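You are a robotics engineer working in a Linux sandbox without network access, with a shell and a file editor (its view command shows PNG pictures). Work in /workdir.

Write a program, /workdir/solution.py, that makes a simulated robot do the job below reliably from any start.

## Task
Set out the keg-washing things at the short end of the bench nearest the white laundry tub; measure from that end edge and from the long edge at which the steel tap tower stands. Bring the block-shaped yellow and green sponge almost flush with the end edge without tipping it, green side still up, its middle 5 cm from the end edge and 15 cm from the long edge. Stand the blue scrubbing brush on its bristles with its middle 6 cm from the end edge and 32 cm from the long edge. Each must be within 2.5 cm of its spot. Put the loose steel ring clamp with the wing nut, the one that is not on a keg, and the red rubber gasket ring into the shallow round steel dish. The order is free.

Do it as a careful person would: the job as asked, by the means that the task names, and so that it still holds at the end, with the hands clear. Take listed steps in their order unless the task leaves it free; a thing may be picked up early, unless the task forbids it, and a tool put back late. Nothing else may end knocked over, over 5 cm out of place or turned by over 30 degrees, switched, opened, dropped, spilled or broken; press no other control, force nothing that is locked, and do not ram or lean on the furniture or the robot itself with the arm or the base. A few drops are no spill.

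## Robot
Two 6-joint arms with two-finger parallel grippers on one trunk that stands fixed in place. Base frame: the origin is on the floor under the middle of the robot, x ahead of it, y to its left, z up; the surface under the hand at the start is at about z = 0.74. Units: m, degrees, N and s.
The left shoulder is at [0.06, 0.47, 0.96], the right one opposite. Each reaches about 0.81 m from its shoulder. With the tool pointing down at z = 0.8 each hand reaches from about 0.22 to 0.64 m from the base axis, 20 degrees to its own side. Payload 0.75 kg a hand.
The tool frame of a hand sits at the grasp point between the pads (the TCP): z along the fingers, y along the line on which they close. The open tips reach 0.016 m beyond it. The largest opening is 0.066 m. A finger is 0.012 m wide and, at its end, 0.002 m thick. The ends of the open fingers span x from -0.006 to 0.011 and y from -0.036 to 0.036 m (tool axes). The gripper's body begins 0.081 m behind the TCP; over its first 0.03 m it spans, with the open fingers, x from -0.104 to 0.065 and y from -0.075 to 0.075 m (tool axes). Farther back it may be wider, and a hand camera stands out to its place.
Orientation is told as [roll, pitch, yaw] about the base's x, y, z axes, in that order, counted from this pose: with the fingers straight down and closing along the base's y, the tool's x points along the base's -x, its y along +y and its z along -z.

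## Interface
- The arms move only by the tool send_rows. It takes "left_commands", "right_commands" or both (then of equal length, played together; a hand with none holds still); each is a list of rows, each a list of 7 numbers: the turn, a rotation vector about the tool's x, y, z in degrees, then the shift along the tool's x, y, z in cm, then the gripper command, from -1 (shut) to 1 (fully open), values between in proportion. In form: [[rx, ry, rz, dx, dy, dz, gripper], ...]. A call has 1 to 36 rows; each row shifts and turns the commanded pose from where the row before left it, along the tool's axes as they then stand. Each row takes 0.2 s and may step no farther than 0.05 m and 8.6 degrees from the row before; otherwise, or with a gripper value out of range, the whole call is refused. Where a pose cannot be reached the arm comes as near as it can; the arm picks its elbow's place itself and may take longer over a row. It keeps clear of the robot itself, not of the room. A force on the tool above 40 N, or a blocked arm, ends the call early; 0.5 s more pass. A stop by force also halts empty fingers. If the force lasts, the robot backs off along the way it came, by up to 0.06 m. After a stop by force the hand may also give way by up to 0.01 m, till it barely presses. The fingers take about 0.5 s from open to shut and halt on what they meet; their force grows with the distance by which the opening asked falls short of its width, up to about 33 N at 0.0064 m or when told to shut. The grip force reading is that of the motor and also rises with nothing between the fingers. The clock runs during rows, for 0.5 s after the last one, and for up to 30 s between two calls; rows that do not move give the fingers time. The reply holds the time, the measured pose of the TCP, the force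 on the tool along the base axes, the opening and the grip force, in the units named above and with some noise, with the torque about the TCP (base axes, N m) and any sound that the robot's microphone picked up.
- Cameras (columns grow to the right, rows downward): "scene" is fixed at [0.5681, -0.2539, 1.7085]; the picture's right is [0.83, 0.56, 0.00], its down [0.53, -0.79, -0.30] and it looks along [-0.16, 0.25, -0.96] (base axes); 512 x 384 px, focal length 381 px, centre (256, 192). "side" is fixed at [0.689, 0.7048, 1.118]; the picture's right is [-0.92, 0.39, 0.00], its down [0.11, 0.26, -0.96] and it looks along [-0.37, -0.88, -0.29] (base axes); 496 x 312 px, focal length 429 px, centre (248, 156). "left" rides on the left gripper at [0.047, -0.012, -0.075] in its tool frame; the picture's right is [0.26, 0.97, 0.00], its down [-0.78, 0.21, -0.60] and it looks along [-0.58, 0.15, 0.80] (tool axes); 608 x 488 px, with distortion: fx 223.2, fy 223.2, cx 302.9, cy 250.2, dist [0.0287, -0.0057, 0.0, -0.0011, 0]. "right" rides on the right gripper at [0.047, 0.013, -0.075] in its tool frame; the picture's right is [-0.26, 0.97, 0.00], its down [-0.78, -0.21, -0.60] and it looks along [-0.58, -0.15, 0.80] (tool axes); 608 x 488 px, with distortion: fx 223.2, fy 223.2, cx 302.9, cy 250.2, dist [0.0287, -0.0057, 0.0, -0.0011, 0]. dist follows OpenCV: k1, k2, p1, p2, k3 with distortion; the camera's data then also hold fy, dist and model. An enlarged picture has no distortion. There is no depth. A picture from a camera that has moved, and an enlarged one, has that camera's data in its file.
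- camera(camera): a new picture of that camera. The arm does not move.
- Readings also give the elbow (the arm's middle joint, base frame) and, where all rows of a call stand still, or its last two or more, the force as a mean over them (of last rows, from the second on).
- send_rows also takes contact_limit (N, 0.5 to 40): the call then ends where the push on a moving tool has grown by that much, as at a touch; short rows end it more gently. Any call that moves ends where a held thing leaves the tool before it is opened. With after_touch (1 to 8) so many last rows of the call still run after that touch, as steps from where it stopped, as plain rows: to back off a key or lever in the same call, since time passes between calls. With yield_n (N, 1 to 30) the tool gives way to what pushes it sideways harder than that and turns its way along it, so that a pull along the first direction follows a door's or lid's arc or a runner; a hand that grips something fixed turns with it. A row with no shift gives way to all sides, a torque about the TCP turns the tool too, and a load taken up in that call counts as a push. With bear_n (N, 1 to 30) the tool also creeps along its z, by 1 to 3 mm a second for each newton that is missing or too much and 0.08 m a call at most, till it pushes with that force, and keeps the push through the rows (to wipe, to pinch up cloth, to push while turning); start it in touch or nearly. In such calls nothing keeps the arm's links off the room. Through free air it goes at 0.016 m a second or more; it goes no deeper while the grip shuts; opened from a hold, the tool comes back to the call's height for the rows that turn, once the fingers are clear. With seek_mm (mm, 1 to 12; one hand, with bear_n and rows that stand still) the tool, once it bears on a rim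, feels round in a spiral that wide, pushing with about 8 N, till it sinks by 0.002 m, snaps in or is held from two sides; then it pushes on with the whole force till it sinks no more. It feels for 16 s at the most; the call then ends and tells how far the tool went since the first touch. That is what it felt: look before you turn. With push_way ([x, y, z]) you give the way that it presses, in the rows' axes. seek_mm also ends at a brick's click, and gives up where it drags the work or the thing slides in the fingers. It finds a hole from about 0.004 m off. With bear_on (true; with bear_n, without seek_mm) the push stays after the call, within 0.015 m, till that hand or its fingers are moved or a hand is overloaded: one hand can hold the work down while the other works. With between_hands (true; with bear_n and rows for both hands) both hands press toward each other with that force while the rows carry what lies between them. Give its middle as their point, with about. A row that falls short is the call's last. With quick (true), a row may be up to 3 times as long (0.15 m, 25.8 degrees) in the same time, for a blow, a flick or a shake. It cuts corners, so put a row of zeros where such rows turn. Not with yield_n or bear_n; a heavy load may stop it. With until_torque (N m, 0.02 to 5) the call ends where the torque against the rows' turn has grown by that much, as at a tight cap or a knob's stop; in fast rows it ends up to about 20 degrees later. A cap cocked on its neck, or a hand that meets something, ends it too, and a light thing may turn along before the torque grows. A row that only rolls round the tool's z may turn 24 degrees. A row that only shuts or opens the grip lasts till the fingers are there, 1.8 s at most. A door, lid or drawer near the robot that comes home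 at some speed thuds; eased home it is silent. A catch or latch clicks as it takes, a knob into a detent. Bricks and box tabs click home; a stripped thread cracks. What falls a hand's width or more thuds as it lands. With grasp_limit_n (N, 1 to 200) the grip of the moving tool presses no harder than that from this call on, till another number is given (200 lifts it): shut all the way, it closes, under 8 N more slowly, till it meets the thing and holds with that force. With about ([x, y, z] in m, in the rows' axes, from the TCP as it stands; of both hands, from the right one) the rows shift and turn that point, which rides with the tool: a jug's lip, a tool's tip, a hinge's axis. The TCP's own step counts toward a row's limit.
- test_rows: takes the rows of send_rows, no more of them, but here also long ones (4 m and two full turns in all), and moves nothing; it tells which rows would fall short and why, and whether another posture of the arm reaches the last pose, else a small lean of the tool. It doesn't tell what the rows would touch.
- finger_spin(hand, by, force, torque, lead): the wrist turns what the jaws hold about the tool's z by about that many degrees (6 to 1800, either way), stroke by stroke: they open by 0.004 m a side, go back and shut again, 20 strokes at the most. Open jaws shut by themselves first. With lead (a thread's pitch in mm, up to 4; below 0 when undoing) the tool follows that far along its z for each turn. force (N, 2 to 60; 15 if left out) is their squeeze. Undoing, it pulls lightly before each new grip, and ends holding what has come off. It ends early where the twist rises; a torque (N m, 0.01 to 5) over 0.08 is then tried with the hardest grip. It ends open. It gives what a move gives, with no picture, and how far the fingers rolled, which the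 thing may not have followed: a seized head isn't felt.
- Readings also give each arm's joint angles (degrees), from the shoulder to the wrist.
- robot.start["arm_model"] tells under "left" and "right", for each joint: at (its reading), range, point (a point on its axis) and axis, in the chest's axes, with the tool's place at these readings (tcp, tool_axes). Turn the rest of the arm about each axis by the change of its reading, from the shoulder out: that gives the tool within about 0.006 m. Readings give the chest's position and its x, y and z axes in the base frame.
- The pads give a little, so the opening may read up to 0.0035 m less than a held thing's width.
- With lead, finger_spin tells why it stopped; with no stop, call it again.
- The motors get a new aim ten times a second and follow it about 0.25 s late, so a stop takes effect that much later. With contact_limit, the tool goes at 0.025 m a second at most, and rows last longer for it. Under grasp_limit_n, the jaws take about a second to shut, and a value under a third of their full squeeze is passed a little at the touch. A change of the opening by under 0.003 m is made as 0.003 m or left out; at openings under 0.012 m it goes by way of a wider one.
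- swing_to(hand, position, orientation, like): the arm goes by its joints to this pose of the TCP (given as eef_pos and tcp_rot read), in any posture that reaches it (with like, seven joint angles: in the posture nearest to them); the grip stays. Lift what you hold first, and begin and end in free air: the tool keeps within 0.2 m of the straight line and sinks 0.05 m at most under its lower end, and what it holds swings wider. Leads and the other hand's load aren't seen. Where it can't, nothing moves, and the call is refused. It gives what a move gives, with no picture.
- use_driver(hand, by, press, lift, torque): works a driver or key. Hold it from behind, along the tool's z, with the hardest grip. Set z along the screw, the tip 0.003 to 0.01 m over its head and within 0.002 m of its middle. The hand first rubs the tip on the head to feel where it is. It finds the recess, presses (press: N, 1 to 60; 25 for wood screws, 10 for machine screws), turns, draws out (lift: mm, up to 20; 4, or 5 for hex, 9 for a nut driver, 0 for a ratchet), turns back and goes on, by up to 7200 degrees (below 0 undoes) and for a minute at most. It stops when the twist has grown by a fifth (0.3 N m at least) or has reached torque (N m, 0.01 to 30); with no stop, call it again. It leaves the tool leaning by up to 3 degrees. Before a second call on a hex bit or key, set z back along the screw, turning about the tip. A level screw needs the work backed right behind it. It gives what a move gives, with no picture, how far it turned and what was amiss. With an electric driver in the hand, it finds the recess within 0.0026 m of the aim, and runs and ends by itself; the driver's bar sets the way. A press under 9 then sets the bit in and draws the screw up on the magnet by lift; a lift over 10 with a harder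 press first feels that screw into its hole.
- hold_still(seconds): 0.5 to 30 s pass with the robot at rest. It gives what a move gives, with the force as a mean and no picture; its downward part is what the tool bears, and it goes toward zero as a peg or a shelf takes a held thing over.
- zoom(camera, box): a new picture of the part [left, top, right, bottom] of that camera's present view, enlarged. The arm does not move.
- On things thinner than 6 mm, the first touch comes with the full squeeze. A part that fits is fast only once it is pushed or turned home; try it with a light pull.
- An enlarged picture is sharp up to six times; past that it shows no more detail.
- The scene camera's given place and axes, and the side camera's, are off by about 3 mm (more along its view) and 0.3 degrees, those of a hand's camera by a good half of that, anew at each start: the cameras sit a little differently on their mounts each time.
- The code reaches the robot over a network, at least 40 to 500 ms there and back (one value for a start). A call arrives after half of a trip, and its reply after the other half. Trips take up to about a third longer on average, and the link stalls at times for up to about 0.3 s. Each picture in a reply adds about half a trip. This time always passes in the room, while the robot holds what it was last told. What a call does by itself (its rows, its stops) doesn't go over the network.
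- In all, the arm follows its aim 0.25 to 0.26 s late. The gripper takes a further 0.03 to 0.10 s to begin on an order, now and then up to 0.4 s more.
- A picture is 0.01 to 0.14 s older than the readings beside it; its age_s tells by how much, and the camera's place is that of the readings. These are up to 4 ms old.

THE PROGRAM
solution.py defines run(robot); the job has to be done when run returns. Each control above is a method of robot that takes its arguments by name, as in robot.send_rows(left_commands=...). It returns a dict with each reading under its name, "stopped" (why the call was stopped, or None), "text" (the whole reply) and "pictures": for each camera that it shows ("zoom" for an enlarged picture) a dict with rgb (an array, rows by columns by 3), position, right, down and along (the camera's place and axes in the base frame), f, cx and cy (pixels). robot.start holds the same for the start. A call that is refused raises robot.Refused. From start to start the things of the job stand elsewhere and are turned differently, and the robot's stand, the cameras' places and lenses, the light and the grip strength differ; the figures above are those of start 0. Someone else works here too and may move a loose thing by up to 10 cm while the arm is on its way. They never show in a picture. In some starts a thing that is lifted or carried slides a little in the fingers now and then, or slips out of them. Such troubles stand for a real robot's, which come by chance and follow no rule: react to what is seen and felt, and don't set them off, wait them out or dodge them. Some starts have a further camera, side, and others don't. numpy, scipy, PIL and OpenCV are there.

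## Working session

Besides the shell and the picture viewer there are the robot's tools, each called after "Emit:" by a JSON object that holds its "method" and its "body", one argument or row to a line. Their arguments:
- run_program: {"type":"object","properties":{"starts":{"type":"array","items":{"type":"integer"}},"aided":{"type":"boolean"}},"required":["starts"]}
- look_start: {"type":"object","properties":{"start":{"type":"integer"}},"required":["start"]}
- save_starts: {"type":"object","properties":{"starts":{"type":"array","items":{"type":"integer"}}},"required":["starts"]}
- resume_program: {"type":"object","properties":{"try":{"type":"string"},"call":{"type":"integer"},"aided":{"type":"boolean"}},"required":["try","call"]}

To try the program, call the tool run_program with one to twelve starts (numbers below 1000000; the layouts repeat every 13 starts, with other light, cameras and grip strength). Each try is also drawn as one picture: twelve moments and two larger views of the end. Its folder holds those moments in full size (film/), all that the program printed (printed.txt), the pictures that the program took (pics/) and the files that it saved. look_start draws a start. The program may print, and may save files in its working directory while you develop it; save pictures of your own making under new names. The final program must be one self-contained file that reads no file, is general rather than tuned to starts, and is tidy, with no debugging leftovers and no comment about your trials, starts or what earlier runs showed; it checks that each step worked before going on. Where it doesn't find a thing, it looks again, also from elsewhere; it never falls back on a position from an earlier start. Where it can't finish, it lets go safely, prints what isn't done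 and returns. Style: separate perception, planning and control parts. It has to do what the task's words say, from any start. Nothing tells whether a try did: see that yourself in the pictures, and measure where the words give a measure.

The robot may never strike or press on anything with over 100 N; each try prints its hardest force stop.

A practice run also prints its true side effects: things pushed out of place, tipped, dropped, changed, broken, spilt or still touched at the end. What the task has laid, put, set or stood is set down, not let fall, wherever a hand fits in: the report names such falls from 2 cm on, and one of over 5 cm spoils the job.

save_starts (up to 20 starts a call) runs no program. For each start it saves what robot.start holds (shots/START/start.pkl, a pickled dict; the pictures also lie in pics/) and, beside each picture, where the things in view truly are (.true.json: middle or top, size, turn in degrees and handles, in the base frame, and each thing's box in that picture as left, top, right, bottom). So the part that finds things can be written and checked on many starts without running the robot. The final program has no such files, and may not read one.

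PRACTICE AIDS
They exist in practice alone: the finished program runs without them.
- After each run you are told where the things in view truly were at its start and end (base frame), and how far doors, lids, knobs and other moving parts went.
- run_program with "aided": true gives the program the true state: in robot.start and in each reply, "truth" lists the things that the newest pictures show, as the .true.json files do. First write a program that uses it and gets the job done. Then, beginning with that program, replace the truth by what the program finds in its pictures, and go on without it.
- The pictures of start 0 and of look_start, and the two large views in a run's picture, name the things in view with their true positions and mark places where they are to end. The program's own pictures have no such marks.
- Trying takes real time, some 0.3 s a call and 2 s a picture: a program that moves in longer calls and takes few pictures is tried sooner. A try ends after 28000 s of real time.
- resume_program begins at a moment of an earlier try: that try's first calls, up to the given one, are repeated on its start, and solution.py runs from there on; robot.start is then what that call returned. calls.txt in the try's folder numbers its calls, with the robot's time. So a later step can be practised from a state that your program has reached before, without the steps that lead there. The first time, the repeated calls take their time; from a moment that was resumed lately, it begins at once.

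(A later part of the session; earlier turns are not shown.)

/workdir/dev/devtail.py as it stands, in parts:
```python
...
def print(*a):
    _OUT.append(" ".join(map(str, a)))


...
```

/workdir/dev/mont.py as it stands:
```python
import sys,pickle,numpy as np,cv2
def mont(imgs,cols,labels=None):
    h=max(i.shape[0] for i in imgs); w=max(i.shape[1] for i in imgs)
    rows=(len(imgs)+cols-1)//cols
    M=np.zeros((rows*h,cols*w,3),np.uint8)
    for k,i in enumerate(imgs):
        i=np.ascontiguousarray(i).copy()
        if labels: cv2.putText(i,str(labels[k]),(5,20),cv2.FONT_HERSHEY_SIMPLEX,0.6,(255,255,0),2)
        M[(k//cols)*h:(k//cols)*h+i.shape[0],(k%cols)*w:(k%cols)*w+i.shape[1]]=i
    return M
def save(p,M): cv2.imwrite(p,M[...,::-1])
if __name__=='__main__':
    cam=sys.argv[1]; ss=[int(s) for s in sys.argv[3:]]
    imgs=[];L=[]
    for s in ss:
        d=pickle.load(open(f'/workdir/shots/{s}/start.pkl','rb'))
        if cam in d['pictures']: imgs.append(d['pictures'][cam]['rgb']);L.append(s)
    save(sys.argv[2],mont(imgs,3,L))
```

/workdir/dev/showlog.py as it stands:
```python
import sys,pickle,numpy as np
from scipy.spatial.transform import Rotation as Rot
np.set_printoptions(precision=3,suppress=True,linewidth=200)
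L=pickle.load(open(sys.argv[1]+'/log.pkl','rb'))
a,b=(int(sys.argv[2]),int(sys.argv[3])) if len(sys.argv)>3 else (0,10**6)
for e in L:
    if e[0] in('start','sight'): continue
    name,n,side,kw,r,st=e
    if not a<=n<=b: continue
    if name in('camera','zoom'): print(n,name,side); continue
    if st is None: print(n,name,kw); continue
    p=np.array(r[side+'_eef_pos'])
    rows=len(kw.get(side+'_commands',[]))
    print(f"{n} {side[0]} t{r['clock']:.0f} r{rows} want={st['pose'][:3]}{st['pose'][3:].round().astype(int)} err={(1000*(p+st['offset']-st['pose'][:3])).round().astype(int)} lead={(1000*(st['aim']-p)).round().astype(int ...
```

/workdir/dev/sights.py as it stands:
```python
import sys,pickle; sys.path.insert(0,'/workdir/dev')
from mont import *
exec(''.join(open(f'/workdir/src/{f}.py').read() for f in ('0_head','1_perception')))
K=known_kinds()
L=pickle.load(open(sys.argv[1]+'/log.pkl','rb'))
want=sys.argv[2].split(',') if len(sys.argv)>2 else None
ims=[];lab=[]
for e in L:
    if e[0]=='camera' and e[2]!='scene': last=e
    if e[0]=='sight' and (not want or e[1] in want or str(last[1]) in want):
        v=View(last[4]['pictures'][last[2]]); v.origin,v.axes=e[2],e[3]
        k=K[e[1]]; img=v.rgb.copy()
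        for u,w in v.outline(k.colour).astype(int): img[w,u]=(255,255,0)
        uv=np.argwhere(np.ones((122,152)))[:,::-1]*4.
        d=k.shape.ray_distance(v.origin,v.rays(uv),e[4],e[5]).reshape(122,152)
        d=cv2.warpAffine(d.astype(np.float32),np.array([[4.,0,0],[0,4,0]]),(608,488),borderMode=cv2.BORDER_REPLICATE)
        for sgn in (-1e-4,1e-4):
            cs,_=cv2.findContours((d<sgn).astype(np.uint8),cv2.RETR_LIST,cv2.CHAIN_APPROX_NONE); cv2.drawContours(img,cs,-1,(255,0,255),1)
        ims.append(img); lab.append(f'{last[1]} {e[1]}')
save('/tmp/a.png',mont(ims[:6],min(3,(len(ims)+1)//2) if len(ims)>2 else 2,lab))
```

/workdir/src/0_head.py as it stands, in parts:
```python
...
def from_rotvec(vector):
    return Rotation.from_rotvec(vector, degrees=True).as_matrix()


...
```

```bash
cd /workdir; python dev/showlog.py runs/009_start12 16 42; grep -n "camera" <(python dev/showlog.py runs/009_start12) | tr '\n' ' ' | cut -c1-900
```

```text
16 r t25 r2 want=[ 0.427 -0.066  0.758][-15  36   0] err=[1 1 0] lead=[ -4  -3 -10] F=[0 0 7] w=36.4 g=1 
17 r t27 r4 want=[ 0.427 -0.066  0.758][-15  36   0] err=[1 0 0] lead=[ -4  -3 -10] F=[0 1 7] w=10.5 g=33 
18 r t29 r6 want=[ 0.427 -0.066  0.773][-15  36   0] err=[ 0  0 -4] lead=[ 4  5 18] F=[-2 -3 -8] w=10.5 g=33 
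19 r t30 r2 want=[ 0.427 -0.066  0.773][-15  36   0] err=[0 0 0] lead=[ 4  5 18] F=[-1 -2 -9] w=10.5 g=33 
20 r t32 r6 want=[ 0.451 -0.077  0.782][-15  36   0] err=[ -3  -3 -10] lead=[ 5  5 15] F=[-4 -3 -6] w=10.5 g=33 
21 r t34 r4 want=[ 0.474 -0.088  0.792][-15  36   0] err=[-1  1 -5] lead=[ 6  4 20] F=[-3 -2 -9] w=10.5 g=33 
22 r t35 r4 want=[ 0.497 -0.098  0.801][-15  36   0] err=[0 1 0] lead=[ 6  3 20] F=[-3 -3 -7] w=10.5 g=33 
23 r t37 r4 want=[ 0.52  -0.109  0.811][-15  36   0] err=[1 0 2] lead=[ 5  2 18] F=[-5 -3 -7] w=10.5 g=33 
24 r t38 r4 want=[ 0.551 -0.124  0.811][-15  36   0] err=[ 2  3 21] lead=[ 3 -1 -4] F=[-18 -17   3] w=10.5 g=33 
25 r t40 r5 want=[ 0.583 -0.138  0.811][-15  36   0] err=[ 1  0 -1] lead=[ 2 -1 -3] F=[-20 -15   4] w=10.5 g=33 
26 r t41 r4 want=[ 0.614 -0.152  0.811][-15  36   0] err=[1 2 0] lead=[ 2 -3 -3] F=[-24 -17   3] w=10.5 g=33 
27 r t42 r2 want=[ 0.614 -0.152  0.811][-15  36   0] err=[2 1 0] lead=[ 0 -4 -3] F=[8 6 4] w=10.5 g=33 
28 camera right
29 r t44 r4 want=[ 0.614 -0.152  0.805][-15  36   0] err=[ -6  -4 -21] lead=[ 2  1 13] F=[16 12 -5] w=10.3 g=33 
30 r t46 r3 want=[ 0.614 -0.152  0.799][-15  36   0] err=[-2 -1 -2] lead=[ 4  3 15] F=[-10  -8  -4] w=10.3 g=34 
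31 r t47 r3 want=[ 0.614 -0.152  0.791][-15  36   0] err=[ 3  3 15] lead=[ 1 -1  1] F=[-13 -11   2] w=10.3 g=33 
32 r t48 r3 want=[ 0.614 -0.152  0.805][-15  36   0] err=[1 2 1] lead=[ 3  1 14] F=[-1 -1 -3] w=10.3 g=33 
33 r t50 r3 want=[ 0.614 -0.152  0.811][-15  36   0] err=[ 1  2 -2] lead=[ 4  1 16] F=[-11  -8  -4] w=10.3 g=33 
34 r t51 r2 want=[ 0.614 -0.152  0.811][-15  36   0] err=[ 1  2 -3] lead=[ 4 -1 19] F=[23 18 -6] w=10.3 g=33 
35 r t53 r6 want=[ 0.583 -0.138  0.811][-15  36   0] err=[ -1  -4 -18] lead=[ 1  4 18] F=[22 18 -8] w=10.3 g=33 
36 r t55 r5 want=[ 0.551 -0.124  0.811][-15  36   0] err=[0 2 0] lead=[ 1  2 18] F=[20 17 -8] w=10.3 g=34 
37 r t56 r4 want=[ 0.52  -0.109  0.811][-15  36   0] err=[1 0 1] lead=[ 1  2 17] F=[17 16 -7] w=10.3 g=32 
38 r t58 r4 want=[ 0.497 -0.098  0.801][-15  36   0] err=[ 0 -1  1] lead=[ 1  3 16] F=[16 18 -7] w=10.3 g=33 
39 r t59 r4 want=[ 0.474 -0.088  0.792][-15  36   0] err=[1 0 3] lead=[ 0  3 14] F=[13 16 -8] w=10.3 g=33 
40 r t61 r4 want=[ 0.451 -0.077  0.782][-15  36   0] err=[1 1 5] lead=[-1  2  9] F=[10 15 -6] w=10.3 g=32 
41 r t62 r4 want=[ 0.427 -0.066  0.773][-15  36   0] err=[2 2 9] lead=[-3  0  0] F=[ 6 10  0] w=10.3 g=33 
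42 r t64 r4 want=[ 0.427 -0.066  0.767][-15  36   0] err=[ 0 -1  1] lead=[-3 -3 -8] F=[1 2 5] w=10.3 g=33 
3:3 camera scene 5:5 camera right 8:8 camera right 28:28 camera right 52:52 camera scene 54:54 camera right 57:57 camera right 77:77 camera right 100:100 camera scene 102:102 camera right 105:105 camera right 125:125 camera right 143:143 camera scene 145:145 camera right 148:148 camera right 171:171 camera right 194:194 camera scene 196:196 camera right 199:199 camera right 222:222 camera right 249:249 camera scene 251:251 camera right 254:254 camera right 275:275 camera right 304:304 camera scene 306:306 camera right 309:309 camera right 329:329 camera right 358:358 camera scene 360:360 camera right 363:363 camera right 385:385 camera right 414:414 camera scene 416:416 camera left 419:419 camera left 447:447 camera scene 449:449 camera left 452:452 camera left 468:468 camera scene 470:470 camera left 473:473 camera left 492:492 camera scene 
```

```bash
cd /workdir; python dev/sights.py runs/009_start12 dish; python - <<'EOF'
import cv2
i=cv2.imread('/tmp/a.png'); cv2.imwrite('/tmp/a.png',cv2.resize(i,None,fx=.75,fy=.75,interpolation=cv2.INTER_AREA))
EOF
```

```text
(no output)
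```

View /tmp/a.png

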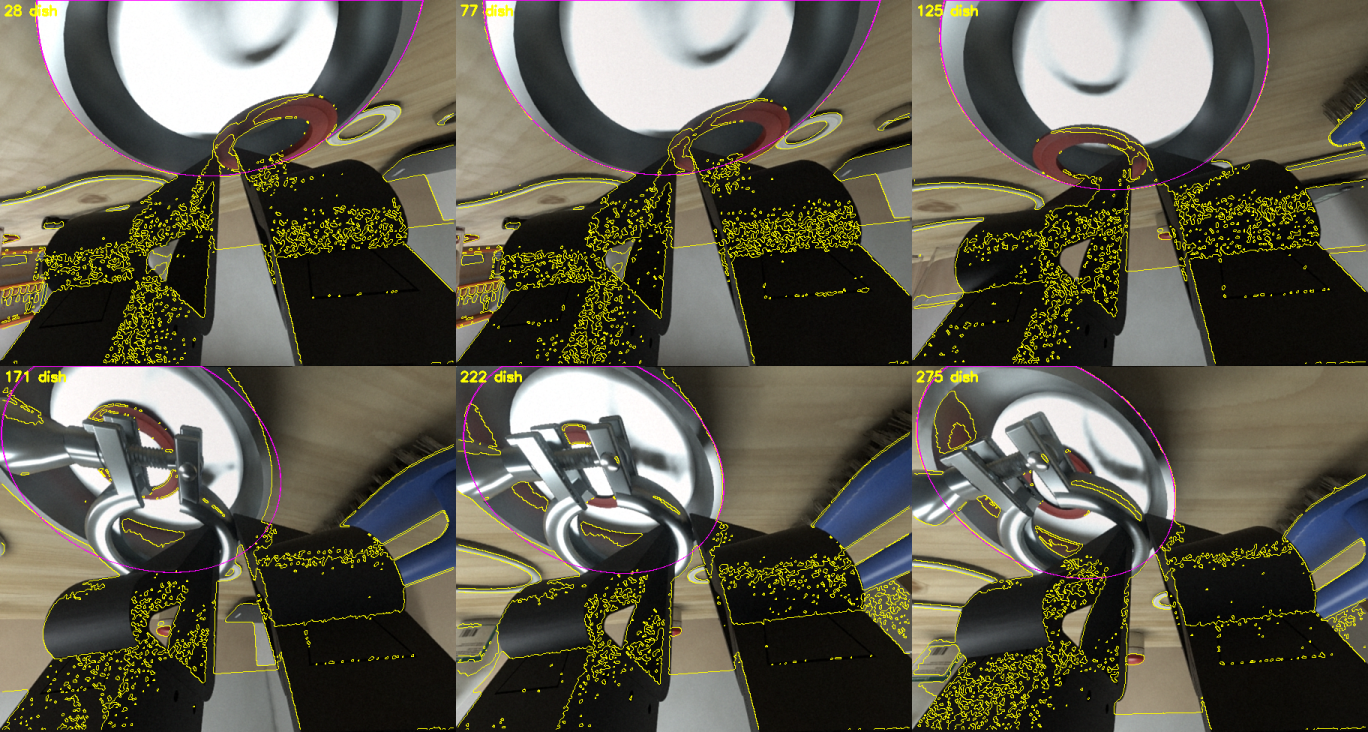

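```bash
cd /workdir; cat > dev/lag.py <<'EOF'
import sys,pickle,numpy as np
from scipy.spatial.transform import Rotation as Rot
import matplotlib
np.set_printoptions(precision=2,suppress=True,linewidth=200)
DOWN=np.diag([-1.,1.,-1.])
def fk(model,q):
    R=np.eye(3);t=np.zeros(3);P=[];A=[]
    for p,a,d in zip(model['point'],model['axis'],np.array(q)-model['at']):
        p=R@p+t;a=R@a;P.append(p);A.append(a)
        r=Rot.from_rotvec(a*d,degrees=True).as_matrix();R=r@R;t=r@(t-p)+p
    tcp=R@model['tcp']+t
    J=np.vstack([np.cross(A,tcp-np.array(P)).T,np.array(A).T])
    return tcp,J
def data(run):
    L=pickle.load(open(run+'/log.pkl','rb'));S=L[0][1];out={'left':[],'right':[]};prev={}
    for e in L[1:]:
        if e[0]!='send_rows':continue
        _,n,side,kw,r,st=e;q=np.array(r[side+'_joint angles']);tcp,J=fk(S['arm_model'][side],q)
        p=np.array(r[side+'_eef_pos']);R=Rot.from_euler('xyz',r[side+'_tcp_rot'],degrees=True).as_matrix()@DOWN
        d=np.concatenate([st['aim']-p,Rot.from_matrix(st['aim_axes']@R.T).as_rotvec()])
        dq=np.degrees(np.linalg.lstsq(J,d,rcond=None)[0])
        if side in prev: out[side].append((n,q,q-prev[side],dq,r[side+'_ft_force'],J[:3],tcp+S['chest position']-p,st['opening']))
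        prev[side]=q
    return out
if __name__=='__main__':
    for run in sys.argv[1:]:
        D=data(run)
        for side in D:
            if not D[side]: continue
            mv=np.array([x[2] for x in D[side]]);dq=np.array([x[3] for x in D[side]]);s=''
            for j in (0,1,3,4,5,6):
                s+=f' j{j}:'
                for sg in (1,-1):
                    m=sg*mv[:,j]>0.6
                    if m.sum(): s+=f" {np.median(dq[m,j]):.2f}({np.percentile(dq[m,j],90)-np.percentile(dq[m,j],10):.2f})"
            print(run[-8:],side[0],s,'fkerr',np.abs([x[6] for x in D[side]]).max().round(4))
EOF
sed -i '/import matplotlib/d' dev/lag.py; python dev/lag.py runs/009_start* runs/007_start0; python - <<'EOF'
import sys; sys.path.insert(0,'/workdir/dev')
from lag import *
for x in data('/workdir/runs/009_start12')['right'][:45]: print(x[0],x[1][[0,1,3,5]].round(),x[2][[0,1,3,4,5,6]].round(1),x[3][[0,1,3,4,5,6]])
EOF
```

```text
_start10 l  j0: 0.09(0.23) -0.26(0.95) j1: 0.46(0.45) -1.74(2.12) j3: 0.71(0.95) -0.27(0.53) j4: -0.68(1.03) -0.28(0.91) j5: 0.27(0.45) -0.28(0.35) j6: 0.44(0.69) -0.12(0.41) fkerr 0.0008
_start10 r  j0: 0.21(0.21) -0.06(0.29) j1: 0.79(0.50) -1.96(1.47) j3: 0.59(0.96) -0.40(0.80) j4: 0.18(1.35) -0.23(1.21) j5: 0.02(0.69) -0.46(0.57) j6: 0.32(1.29) -0.15(0.98) fkerr 0.0011
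_start12 l  j0: 0.07(0.35) -0.12(1.02) j1: 0.66(0.26) -1.60(2.02) j3: 0.24(0.86) -0.55(0.35) j4: 0.17(0.85) -0.22(0.67) j5: 0.20(0.41) -0.08(0.62) j6: 0.21(0.70) -0.41(0.67) fkerr 0.0011
_start12 r  j0: 0.25(0.55) -0.07(0.22) j1: 0.60(0.51) -1.89(1.30) j3: 0.33(1.31) -0.58(0.71) j4: -0.16(1.19) -0.36(0.81) j5: 0.34(0.69) -0.05(0.53) j6: 0.36(0.74) 0.03(0.73) fkerr 0.001
9_start7 l  j0: 0.05(0.14) -0.47(1.22) j1: 0.06(0.63) -0.93(1.20) j3: 1.08(1.41) 0.12(1.32) j4: -1.00(0.50) -0.67(0.22) j5: -0.11(0.51) -0.51(0.79) j6: 0.30(0.37) -0.25(0.56) fkerr 0.0009
9_start7 r  j0: 0.06(0.20) -0.18(0.25) j1: 0.56(0.65) -1.75(2.03) j3: 0.93(1.72) -0.35(1.41) j4: -0.45(0.82) -0.68(0.77) j5: -0.19(0.98) -0.62(1.35) j6: 0.50(0.84) -0.12(0.60) fkerr 0.0009
9_start8 l  j0: 0.17(0.21) -0.14(0.38) j1: 0.29(1.28) -2.27(2.93) j3: 0.21(1.32) -0.40(1.09) j4: 0.11(2.58) 0.58(2.67) j5: 0.07(1.21) -0.21(0.92) j6: 0.06(1.34) 0.07(1.66) fkerr 0.0009
7_start0 l  j0: 0.14(0.15) -0.33(1.51) j1: 0.55(0.21) -0.21(1.58) j3: 0.48(0.68) -0.48(0.47) j4: -1.18(0.00) -0.29(0.15) j5: 0.49(0.10) -0.19(0.18) j6: 1.23(0.00) 0.03(0.38) fkerr 0.0006
4 [63. 38. 81. 60.] [-10.6  46.  -20.1 -41.5 -27.4  25.7] [-0.27  0.57 -0.23 -0.01 -0.23 -0.02]
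6 [60. 42. 80. 57.] [-2.5  4.4 -0.9 -0.6 -2.5  0.3] [-0.25  0.58 -0.07 -0.04 -0.57 -0.  ]
7 [59. 47. 79. 54.] [-1.3  4.2 -0.9 -1.6 -3.1  1.7] [-0.23  0.65 -0.31  0.03 -0.37 -0.03]
9 [58. 47. 78. 53.] [-1.1  0.2 -0.8  2.5 -0.7 -2.4] [-0.07  0.74 -0.37 -0.07 -0.03  0.14]
10 [58. 48. 78. 53.] [ 0.   0.6  0.  -0.2 -0.6  0.4] [ 0.04  0.85 -0.16 -0.29  0.06  0.44]
11 [58. 48. 78. 52.] [ 0.   1.  -0.1 -0.6 -0.8  0.9] [ 0.08  0.76  0.15 -0.26 -0.01  0.58]
12 [58. 49. 78. 51.] [ 0.   0.6  0.1 -0.5 -0.6  0.7] [ 0.15  0.84  0.23 -0.32  0.    0.6 ]
13 [58. 50. 78. 51.] [ 0.   0.4  0.  -0.2 -0.3  0.6] [ 0.18  0.81  0.29 -0.33  0.04  0.56]
14 [58. 50. 78. 51.] [ 0.   0.3  0.  -0.2 -0.3  0.4] [ 0.25  0.83  0.36 -0.36  0.05  0.6 ]
15 [58. 50. 78. 51.] [ 0.   0.1  0.  -0.2  0.   0.1] [ 0.22  1.08  0.46 -0.3  -0.25  0.72]
16 [58. 50. 78. 51.] [ 0.   0.   0.  -0.1  0.   0. ] [ 0.22  0.87  0.45 -0.16 -0.02  0.6 ]
17 [58. 50. 78. 51.] [ 0.1  0.   0.1 -0.3  0.1  0.4] [ 0.16  0.8   0.47  0.19 -0.24  0.22]
18 [58. 50. 76. 54.] [ 0.  -0.3 -2.1  2.9  3.7 -4.8] [-0.1  -1.95 -0.05  0.11  0.15  0.03]
19 [58. 49. 76. 55.] [ 0.  -0.5 -0.1  0.3  0.5 -0.4] [-0.08 -2.    0.07  0.06  0.05  0.02]
20 [55. 49. 76. 53.] [-2.7  0.   0.2 -0.4 -1.6 -1.8] [-0.18 -1.51 -0.2   0.03 -0.25 -0.01]
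21 [52. 49. 73. 54.] [-2.9 -0.1 -3.5  1.8  1.1 -5.4] [-0.21 -1.92 -0.21 -0.01  0.09 -0.11]
22 [49. 49. 70. 55.] [-2.9 -0.2 -2.6  1.3  0.7 -4.7] [-0.19 -1.88 -0.18 -0.19  0.2   0.09]
23 [47. 49. 68. 55.] [-2.7 -0.1 -2.6  1.2  0.3 -4.1] [-0.11 -1.48 -0.44 -0.2   0.29  0.08]
24 [43. 49. 63. 56.] [-3.4  0.4 -4.4  1.3  0.1 -4.4] [-0.17  0.82 -0.79 -0.23  0.08 -0.13]
25 [40. 54. 59. 54.] [-3.4  4.5 -4.4  0.5 -1.9 -3.1] [-0.12  0.66 -0.59 -0.35 -0.05  0.02]
26 [37. 58. 51. 55.] [-3.   4.  -8.   2.4  1.5 -5.8] [-0.17  0.45 -0.2  -0.54  0.02  0.15]
27 [37. 58. 51. 55.] [-0.2  0.   0.   0.  -0.1  0. ] [-0.14  0.02  0.6  -0.62 -0.16  0.21]
29 [37. 58. 56. 51.] [ 0.3 -0.1  5.   0.  -3.9  3. ] [ 0.17 -1.59  0.96 -1.01 -0.46  0.66]
30 [37. 58. 53. 54.] [ 0.   0.  -2.6  1.1  2.4 -2. ] [ 0.08 -1.32  0.   -0.68 -0.21  0.32]
31 [37. 58. 52. 54.] [ 0.   0.  -1.5  0.1  0.2 -0.1] [-0.01 -0.12  0.3  -0.72 -0.36  0.3 ]
32 [37. 58. 52. 55.] [ 0.   0.  -0.4  0.6  1.3 -1.1] [-0.02 -1.36  0.41 -0.66 -0.28  0.28]
33 [37. 58. 51. 56.] [ 0.   0.  -0.5  0.3  0.6 -0.4] [-0.02 -1.49  0.24 -0.7  -0.23  0.25]
34 [37. 58. 51. 56.] [ 0.   0.   0.1  0.   0.  -0.1] [-0.1  -2.21  1.2  -0.85 -0.56  0.46]
35 [40. 54. 61. 52.] [ 2.8 -3.2  9.7 -3.3 -3.7  7.4] [ 0.37 -2.21  1.22 -0.86 -0.61  0.74]
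36 [44. 50. 65. 53.] [ 3.8 -4.   4.3 -0.8  1.3  3.6] [ 0.23 -2.13  0.88 -0.8  -0.08  0.6 ]
37 [47. 48. 70. 53.] [ 3.3 -2.6  4.8 -1.5 -0.1  4.7] [ 0.21 -2.13  1.   -0.66 -0.28  0.53]
38 [50. 47. 73. 52.] [ 2.7 -0.5  3.4 -1.6 -0.6  4.7] [ 0.23 -1.98  0.75 -0.58 -0.23  0.44]
39 [52. 47. 75. 52.] [ 2.8 -0.1  2.  -1.2 -0.2  4. ] [ 0.29 -1.78  0.84 -0.55 -0.33  0.53]
40 [55. 47. 77. 52.] [ 3.  -0.1  1.8 -1.1 -0.2  4.3] [ 0.23 -1.25  0.71 -0.41 -0.24  0.41]
41 [58. 47. 79. 52.] [ 2.8  0.   1.6 -1.1 -0.2  4.4] [ 0.25 -0.38  0.8  -0.31 -0.33  0.35]
42 [58. 48. 80. 49.] [ 0.   0.8  1.8 -1.9 -2.5  2.9] [ 0.16  0.68  0.51 -0.33 -0.26  0.44]
43 [58. 49. 80. 49.] [ 0.1  0.8  0.  -0.4 -0.5  0.6] [ 0.18  0.68  0.26 -0.25 -0.3   0.37]
44 [58. 49. 80. 49.] [ 0.   0.1 -0.1 -0.1  0.   0.1] [ 0.24  1.04 -0.08 -0.27 -0.33  0.36]
45 [58. 49. 80. 49.] [ 0.   0.3 -0.4 -0.2  0.1  0. ] [ 0.21  1.29 -0.04  0.01 -0.38  0.4 ]
46 [58. 49. 80. 49.] [ 0.   0.  -0.1  0.   0.  -0.1] [ 0.21  0.76  0.18  0.18 -0.2   0.2 ]
47 [58. 49. 80. 49.] [ 0.2  0.  -0.2  0.1 -0.3  0. ] [0.08 0.8  0.24 0.14 0.22 0.26]
48 [58. 46. 78. 54.] [-0.4 -2.8 -1.4  4.1  5.2 -6.4] [ 0.09 -1.75 -0.26 -0.21  0.36  0.17]
49 [58. 42. 78. 58.] [ 0.  -3.9 -0.7  2.   3.8 -3.3] [ 0.21 -1.74 -0.32 -0.23  0.14  0.08]
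50 [58. 39. 76. 61.] [ 0.1 -3.  -1.2  1.5  3.5 -2.8] [ 0.29 -1.68 -0.68 -0.14  0.46 -0.15]
51 [ 73.  -8. 100.  88.] [ 15.2 -46.8  23.9  35.2  26.9 -17.5] [-0.24 -0.72 -0.56  0.7   0.34 -0.28]
```

```bash
cd /workdir; cut -c1-140 runs/009_start8/trace.txt | grep -v "sight [gbs]" | head -48; python - <<'EOF'
import pickle
L=pickle.load(open('runs/009_start8/log.pkl','rb'))
for e in L:
    if e[0]=='send_rows' and e[4]['stopped']: print(e[1],e[4]['stopped'][:400]); print(e[4]['text'][-300:])
EOF
```

```text
  survey d=[552  38]/0/1.00 g=[395  13]/0/1.00 c=[ 333 -160]/168/0.89 b=[613 175]/0/1.00 s=[336 285]/-2/0.96 chg=0.00
  MOVE gasket left [395.  40.] [-15.  28.   0.] [547.  48.] [-15.  28.   0.] 0.6
  touch 4
  grip gasket 0.0104
  sight dish score=0.31 d=[-2.  0.] turn=[-0.7 -0.3  0. ] off=[0.8 0.6 0.2] match=0.91
  touch 2
  survey d=[552  36]/0/0.91 g=[544  19]/0/0.98 c=[ 333 -160]/168/0.89 b=[613 175]/0/1.00 s=[338 284]/-0/0.97 chg=0.00
  MOVE clamp left [ 347. -129.] [-37.  28.   0.] [548.  83.] [ 0. 20.  0.] 9.3
  sight clamp score=0.60 d=[  4. -10.] turn=[ 2.  -0.2 -1.9] off=[ 0.7  2.6 -6.2] match=0.81
  sight clamp score=0.46 d=[0. 0.] turn=[ 1.4 -1.  -0.8] off=[-0.5  0.1  1.3] match=0.80
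  touch -2
  grip clamp 0.0104
  sight dish score=0.14 d=[2. 0.] turn=[ 0.1  0.  -0.2] off=[-1.9  0.9 -0.1] match=0.45
clamp: the dish is not where it was
  survey d=[552  36]/0/0.91 g=[544  20]/0/0.98 c=[ 329 -156]/157/0.89 b=[613 175]/0/1.00 s=[336 285]/-2/0.97 chg=0.00
  MOVE clamp left [ 340. -124.] [-33.  28.   0.] [549.  82.] [ 0. 28.  0.] 9.4
  sight clamp score=0.58 d=[ 4. -8.] turn=[ 2.4 -1.3 -3.7] off=[ 0.3  0.5 -1.5] match=0.83
  sight clamp score=0.46 d=[ 0. -2.] turn=[ 1.9 -0.1  0.1] off=[ 1.7 -0.3 -1.2] match=0.83
  touch 31
clamp: the hand did not touch down at the height that it should
  survey d=[552  36]/0/0.91 g=[544  19]/0/0.97 c=[ 328 -156]/157/0.90 b=[613 175]/0/1.00 s=[338 284]/1/0.98 chg=0.00
  MOVE clamp left [ 348. -128.] [-48.  28.   0.] [548.  83.] [ 0. 20.  0.] 9.7
  sight clamp score=0.62 d=[  2. -10.] turn=[ 0.8  0.  -2.7] off=[ 0.6  3.7 -5. ] match=0.81
  sight clamp score=0.46 d=[0. 0.] turn=[ 1.6 -0.2 -0.6] off=[-0.1 -0.2  1.4] match=0.78
  touch -1
  grip clamp 0.0104
clamp: the left hand lost what it held
  survey d=[552  36]/0/0.91 g=[544  19]/0/0.97 c=[ 366 -109]/154/0.92 b=[613 175]/0/1.00 s=[338 284]/1/0.97 chg=0.00
  MOVE clamp left [361. -76.] [-6. 28.  0.] [555.  78.] [ 0. 28.  0.] 4.1
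  sight clamp score=0.68 d=[ 4. -6.] turn=[ 1.5  0.5 -1.2] off=[-1.1  3.3 -1.3] match=0.91
  sight clamp score=0.47 d=[0. 0.] turn=[-0.6 -0.8  0.1] off=[-0.9  0.8 -0.4] match=0.87
  touch 0
  grip clamp 0.0104
  sight dish score=0.17 d=[2. 0.] turn=[ 0.3  0.4 -0.1] off=[-1.1  0.6  0.4] match=0.59
  touch 1
  survey d=[543  42]/0/0.94 g=[535  25]/0/0.73 b=[613 175]/0/1.00 s=[335 285]/-1/0.96 chg=0.54
  MOVE brush left [619. 175.] [ 0. 25.  0.] [594. 328.] [ 0. 25.  0.] 0.6
  grip brush 0.0224
  touch 0
  survey d=[543  42]/0/0.95 g=[534  25]/0/0.73 b=[591 327]/-1/1.00 s=[338 285]/-1/0.97 chg=0.54
  MOVE sponge left [256. 286.] [-1. -5.  0.] [349. 284.] [ 0. -5.  0.] 1.4
  survey d=[543  42]/0/0.94 g=[535  24]/0/0.73 b=[591 327]/-1/1.00 s=[410 287]/-1/0.98 chg=0.54
  MOVE sponge left [410. 224.] [-91. -15.   0.] [418. 292.] [-90. -15.   0.] 0.0
  survey d=[543  42]/0/0.95 g=[535  24]/0/0.73 b=[591 327]/-1/1.00 s=[419 343]/-3/0.97 chg=0.54
not done: []
136 stopped in row 5 (left hand): the held thing left the tool; the commanded pose is now the measured one
lbow: [0.0633, -0.459, 1.266]
left joints allow a turn about the tool's z of: [210.0, -140.0]
chest position: [-0.0002, 0.0002, 0.96]
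chest axes: [[1.0, 0.0, 0.0], [0.0, 1.0, 0.0], [0.0, 0.0, 1.0]]
stopped in row 5 (left hand): the held thing left the tool; the commanded pose is now the measured one
```

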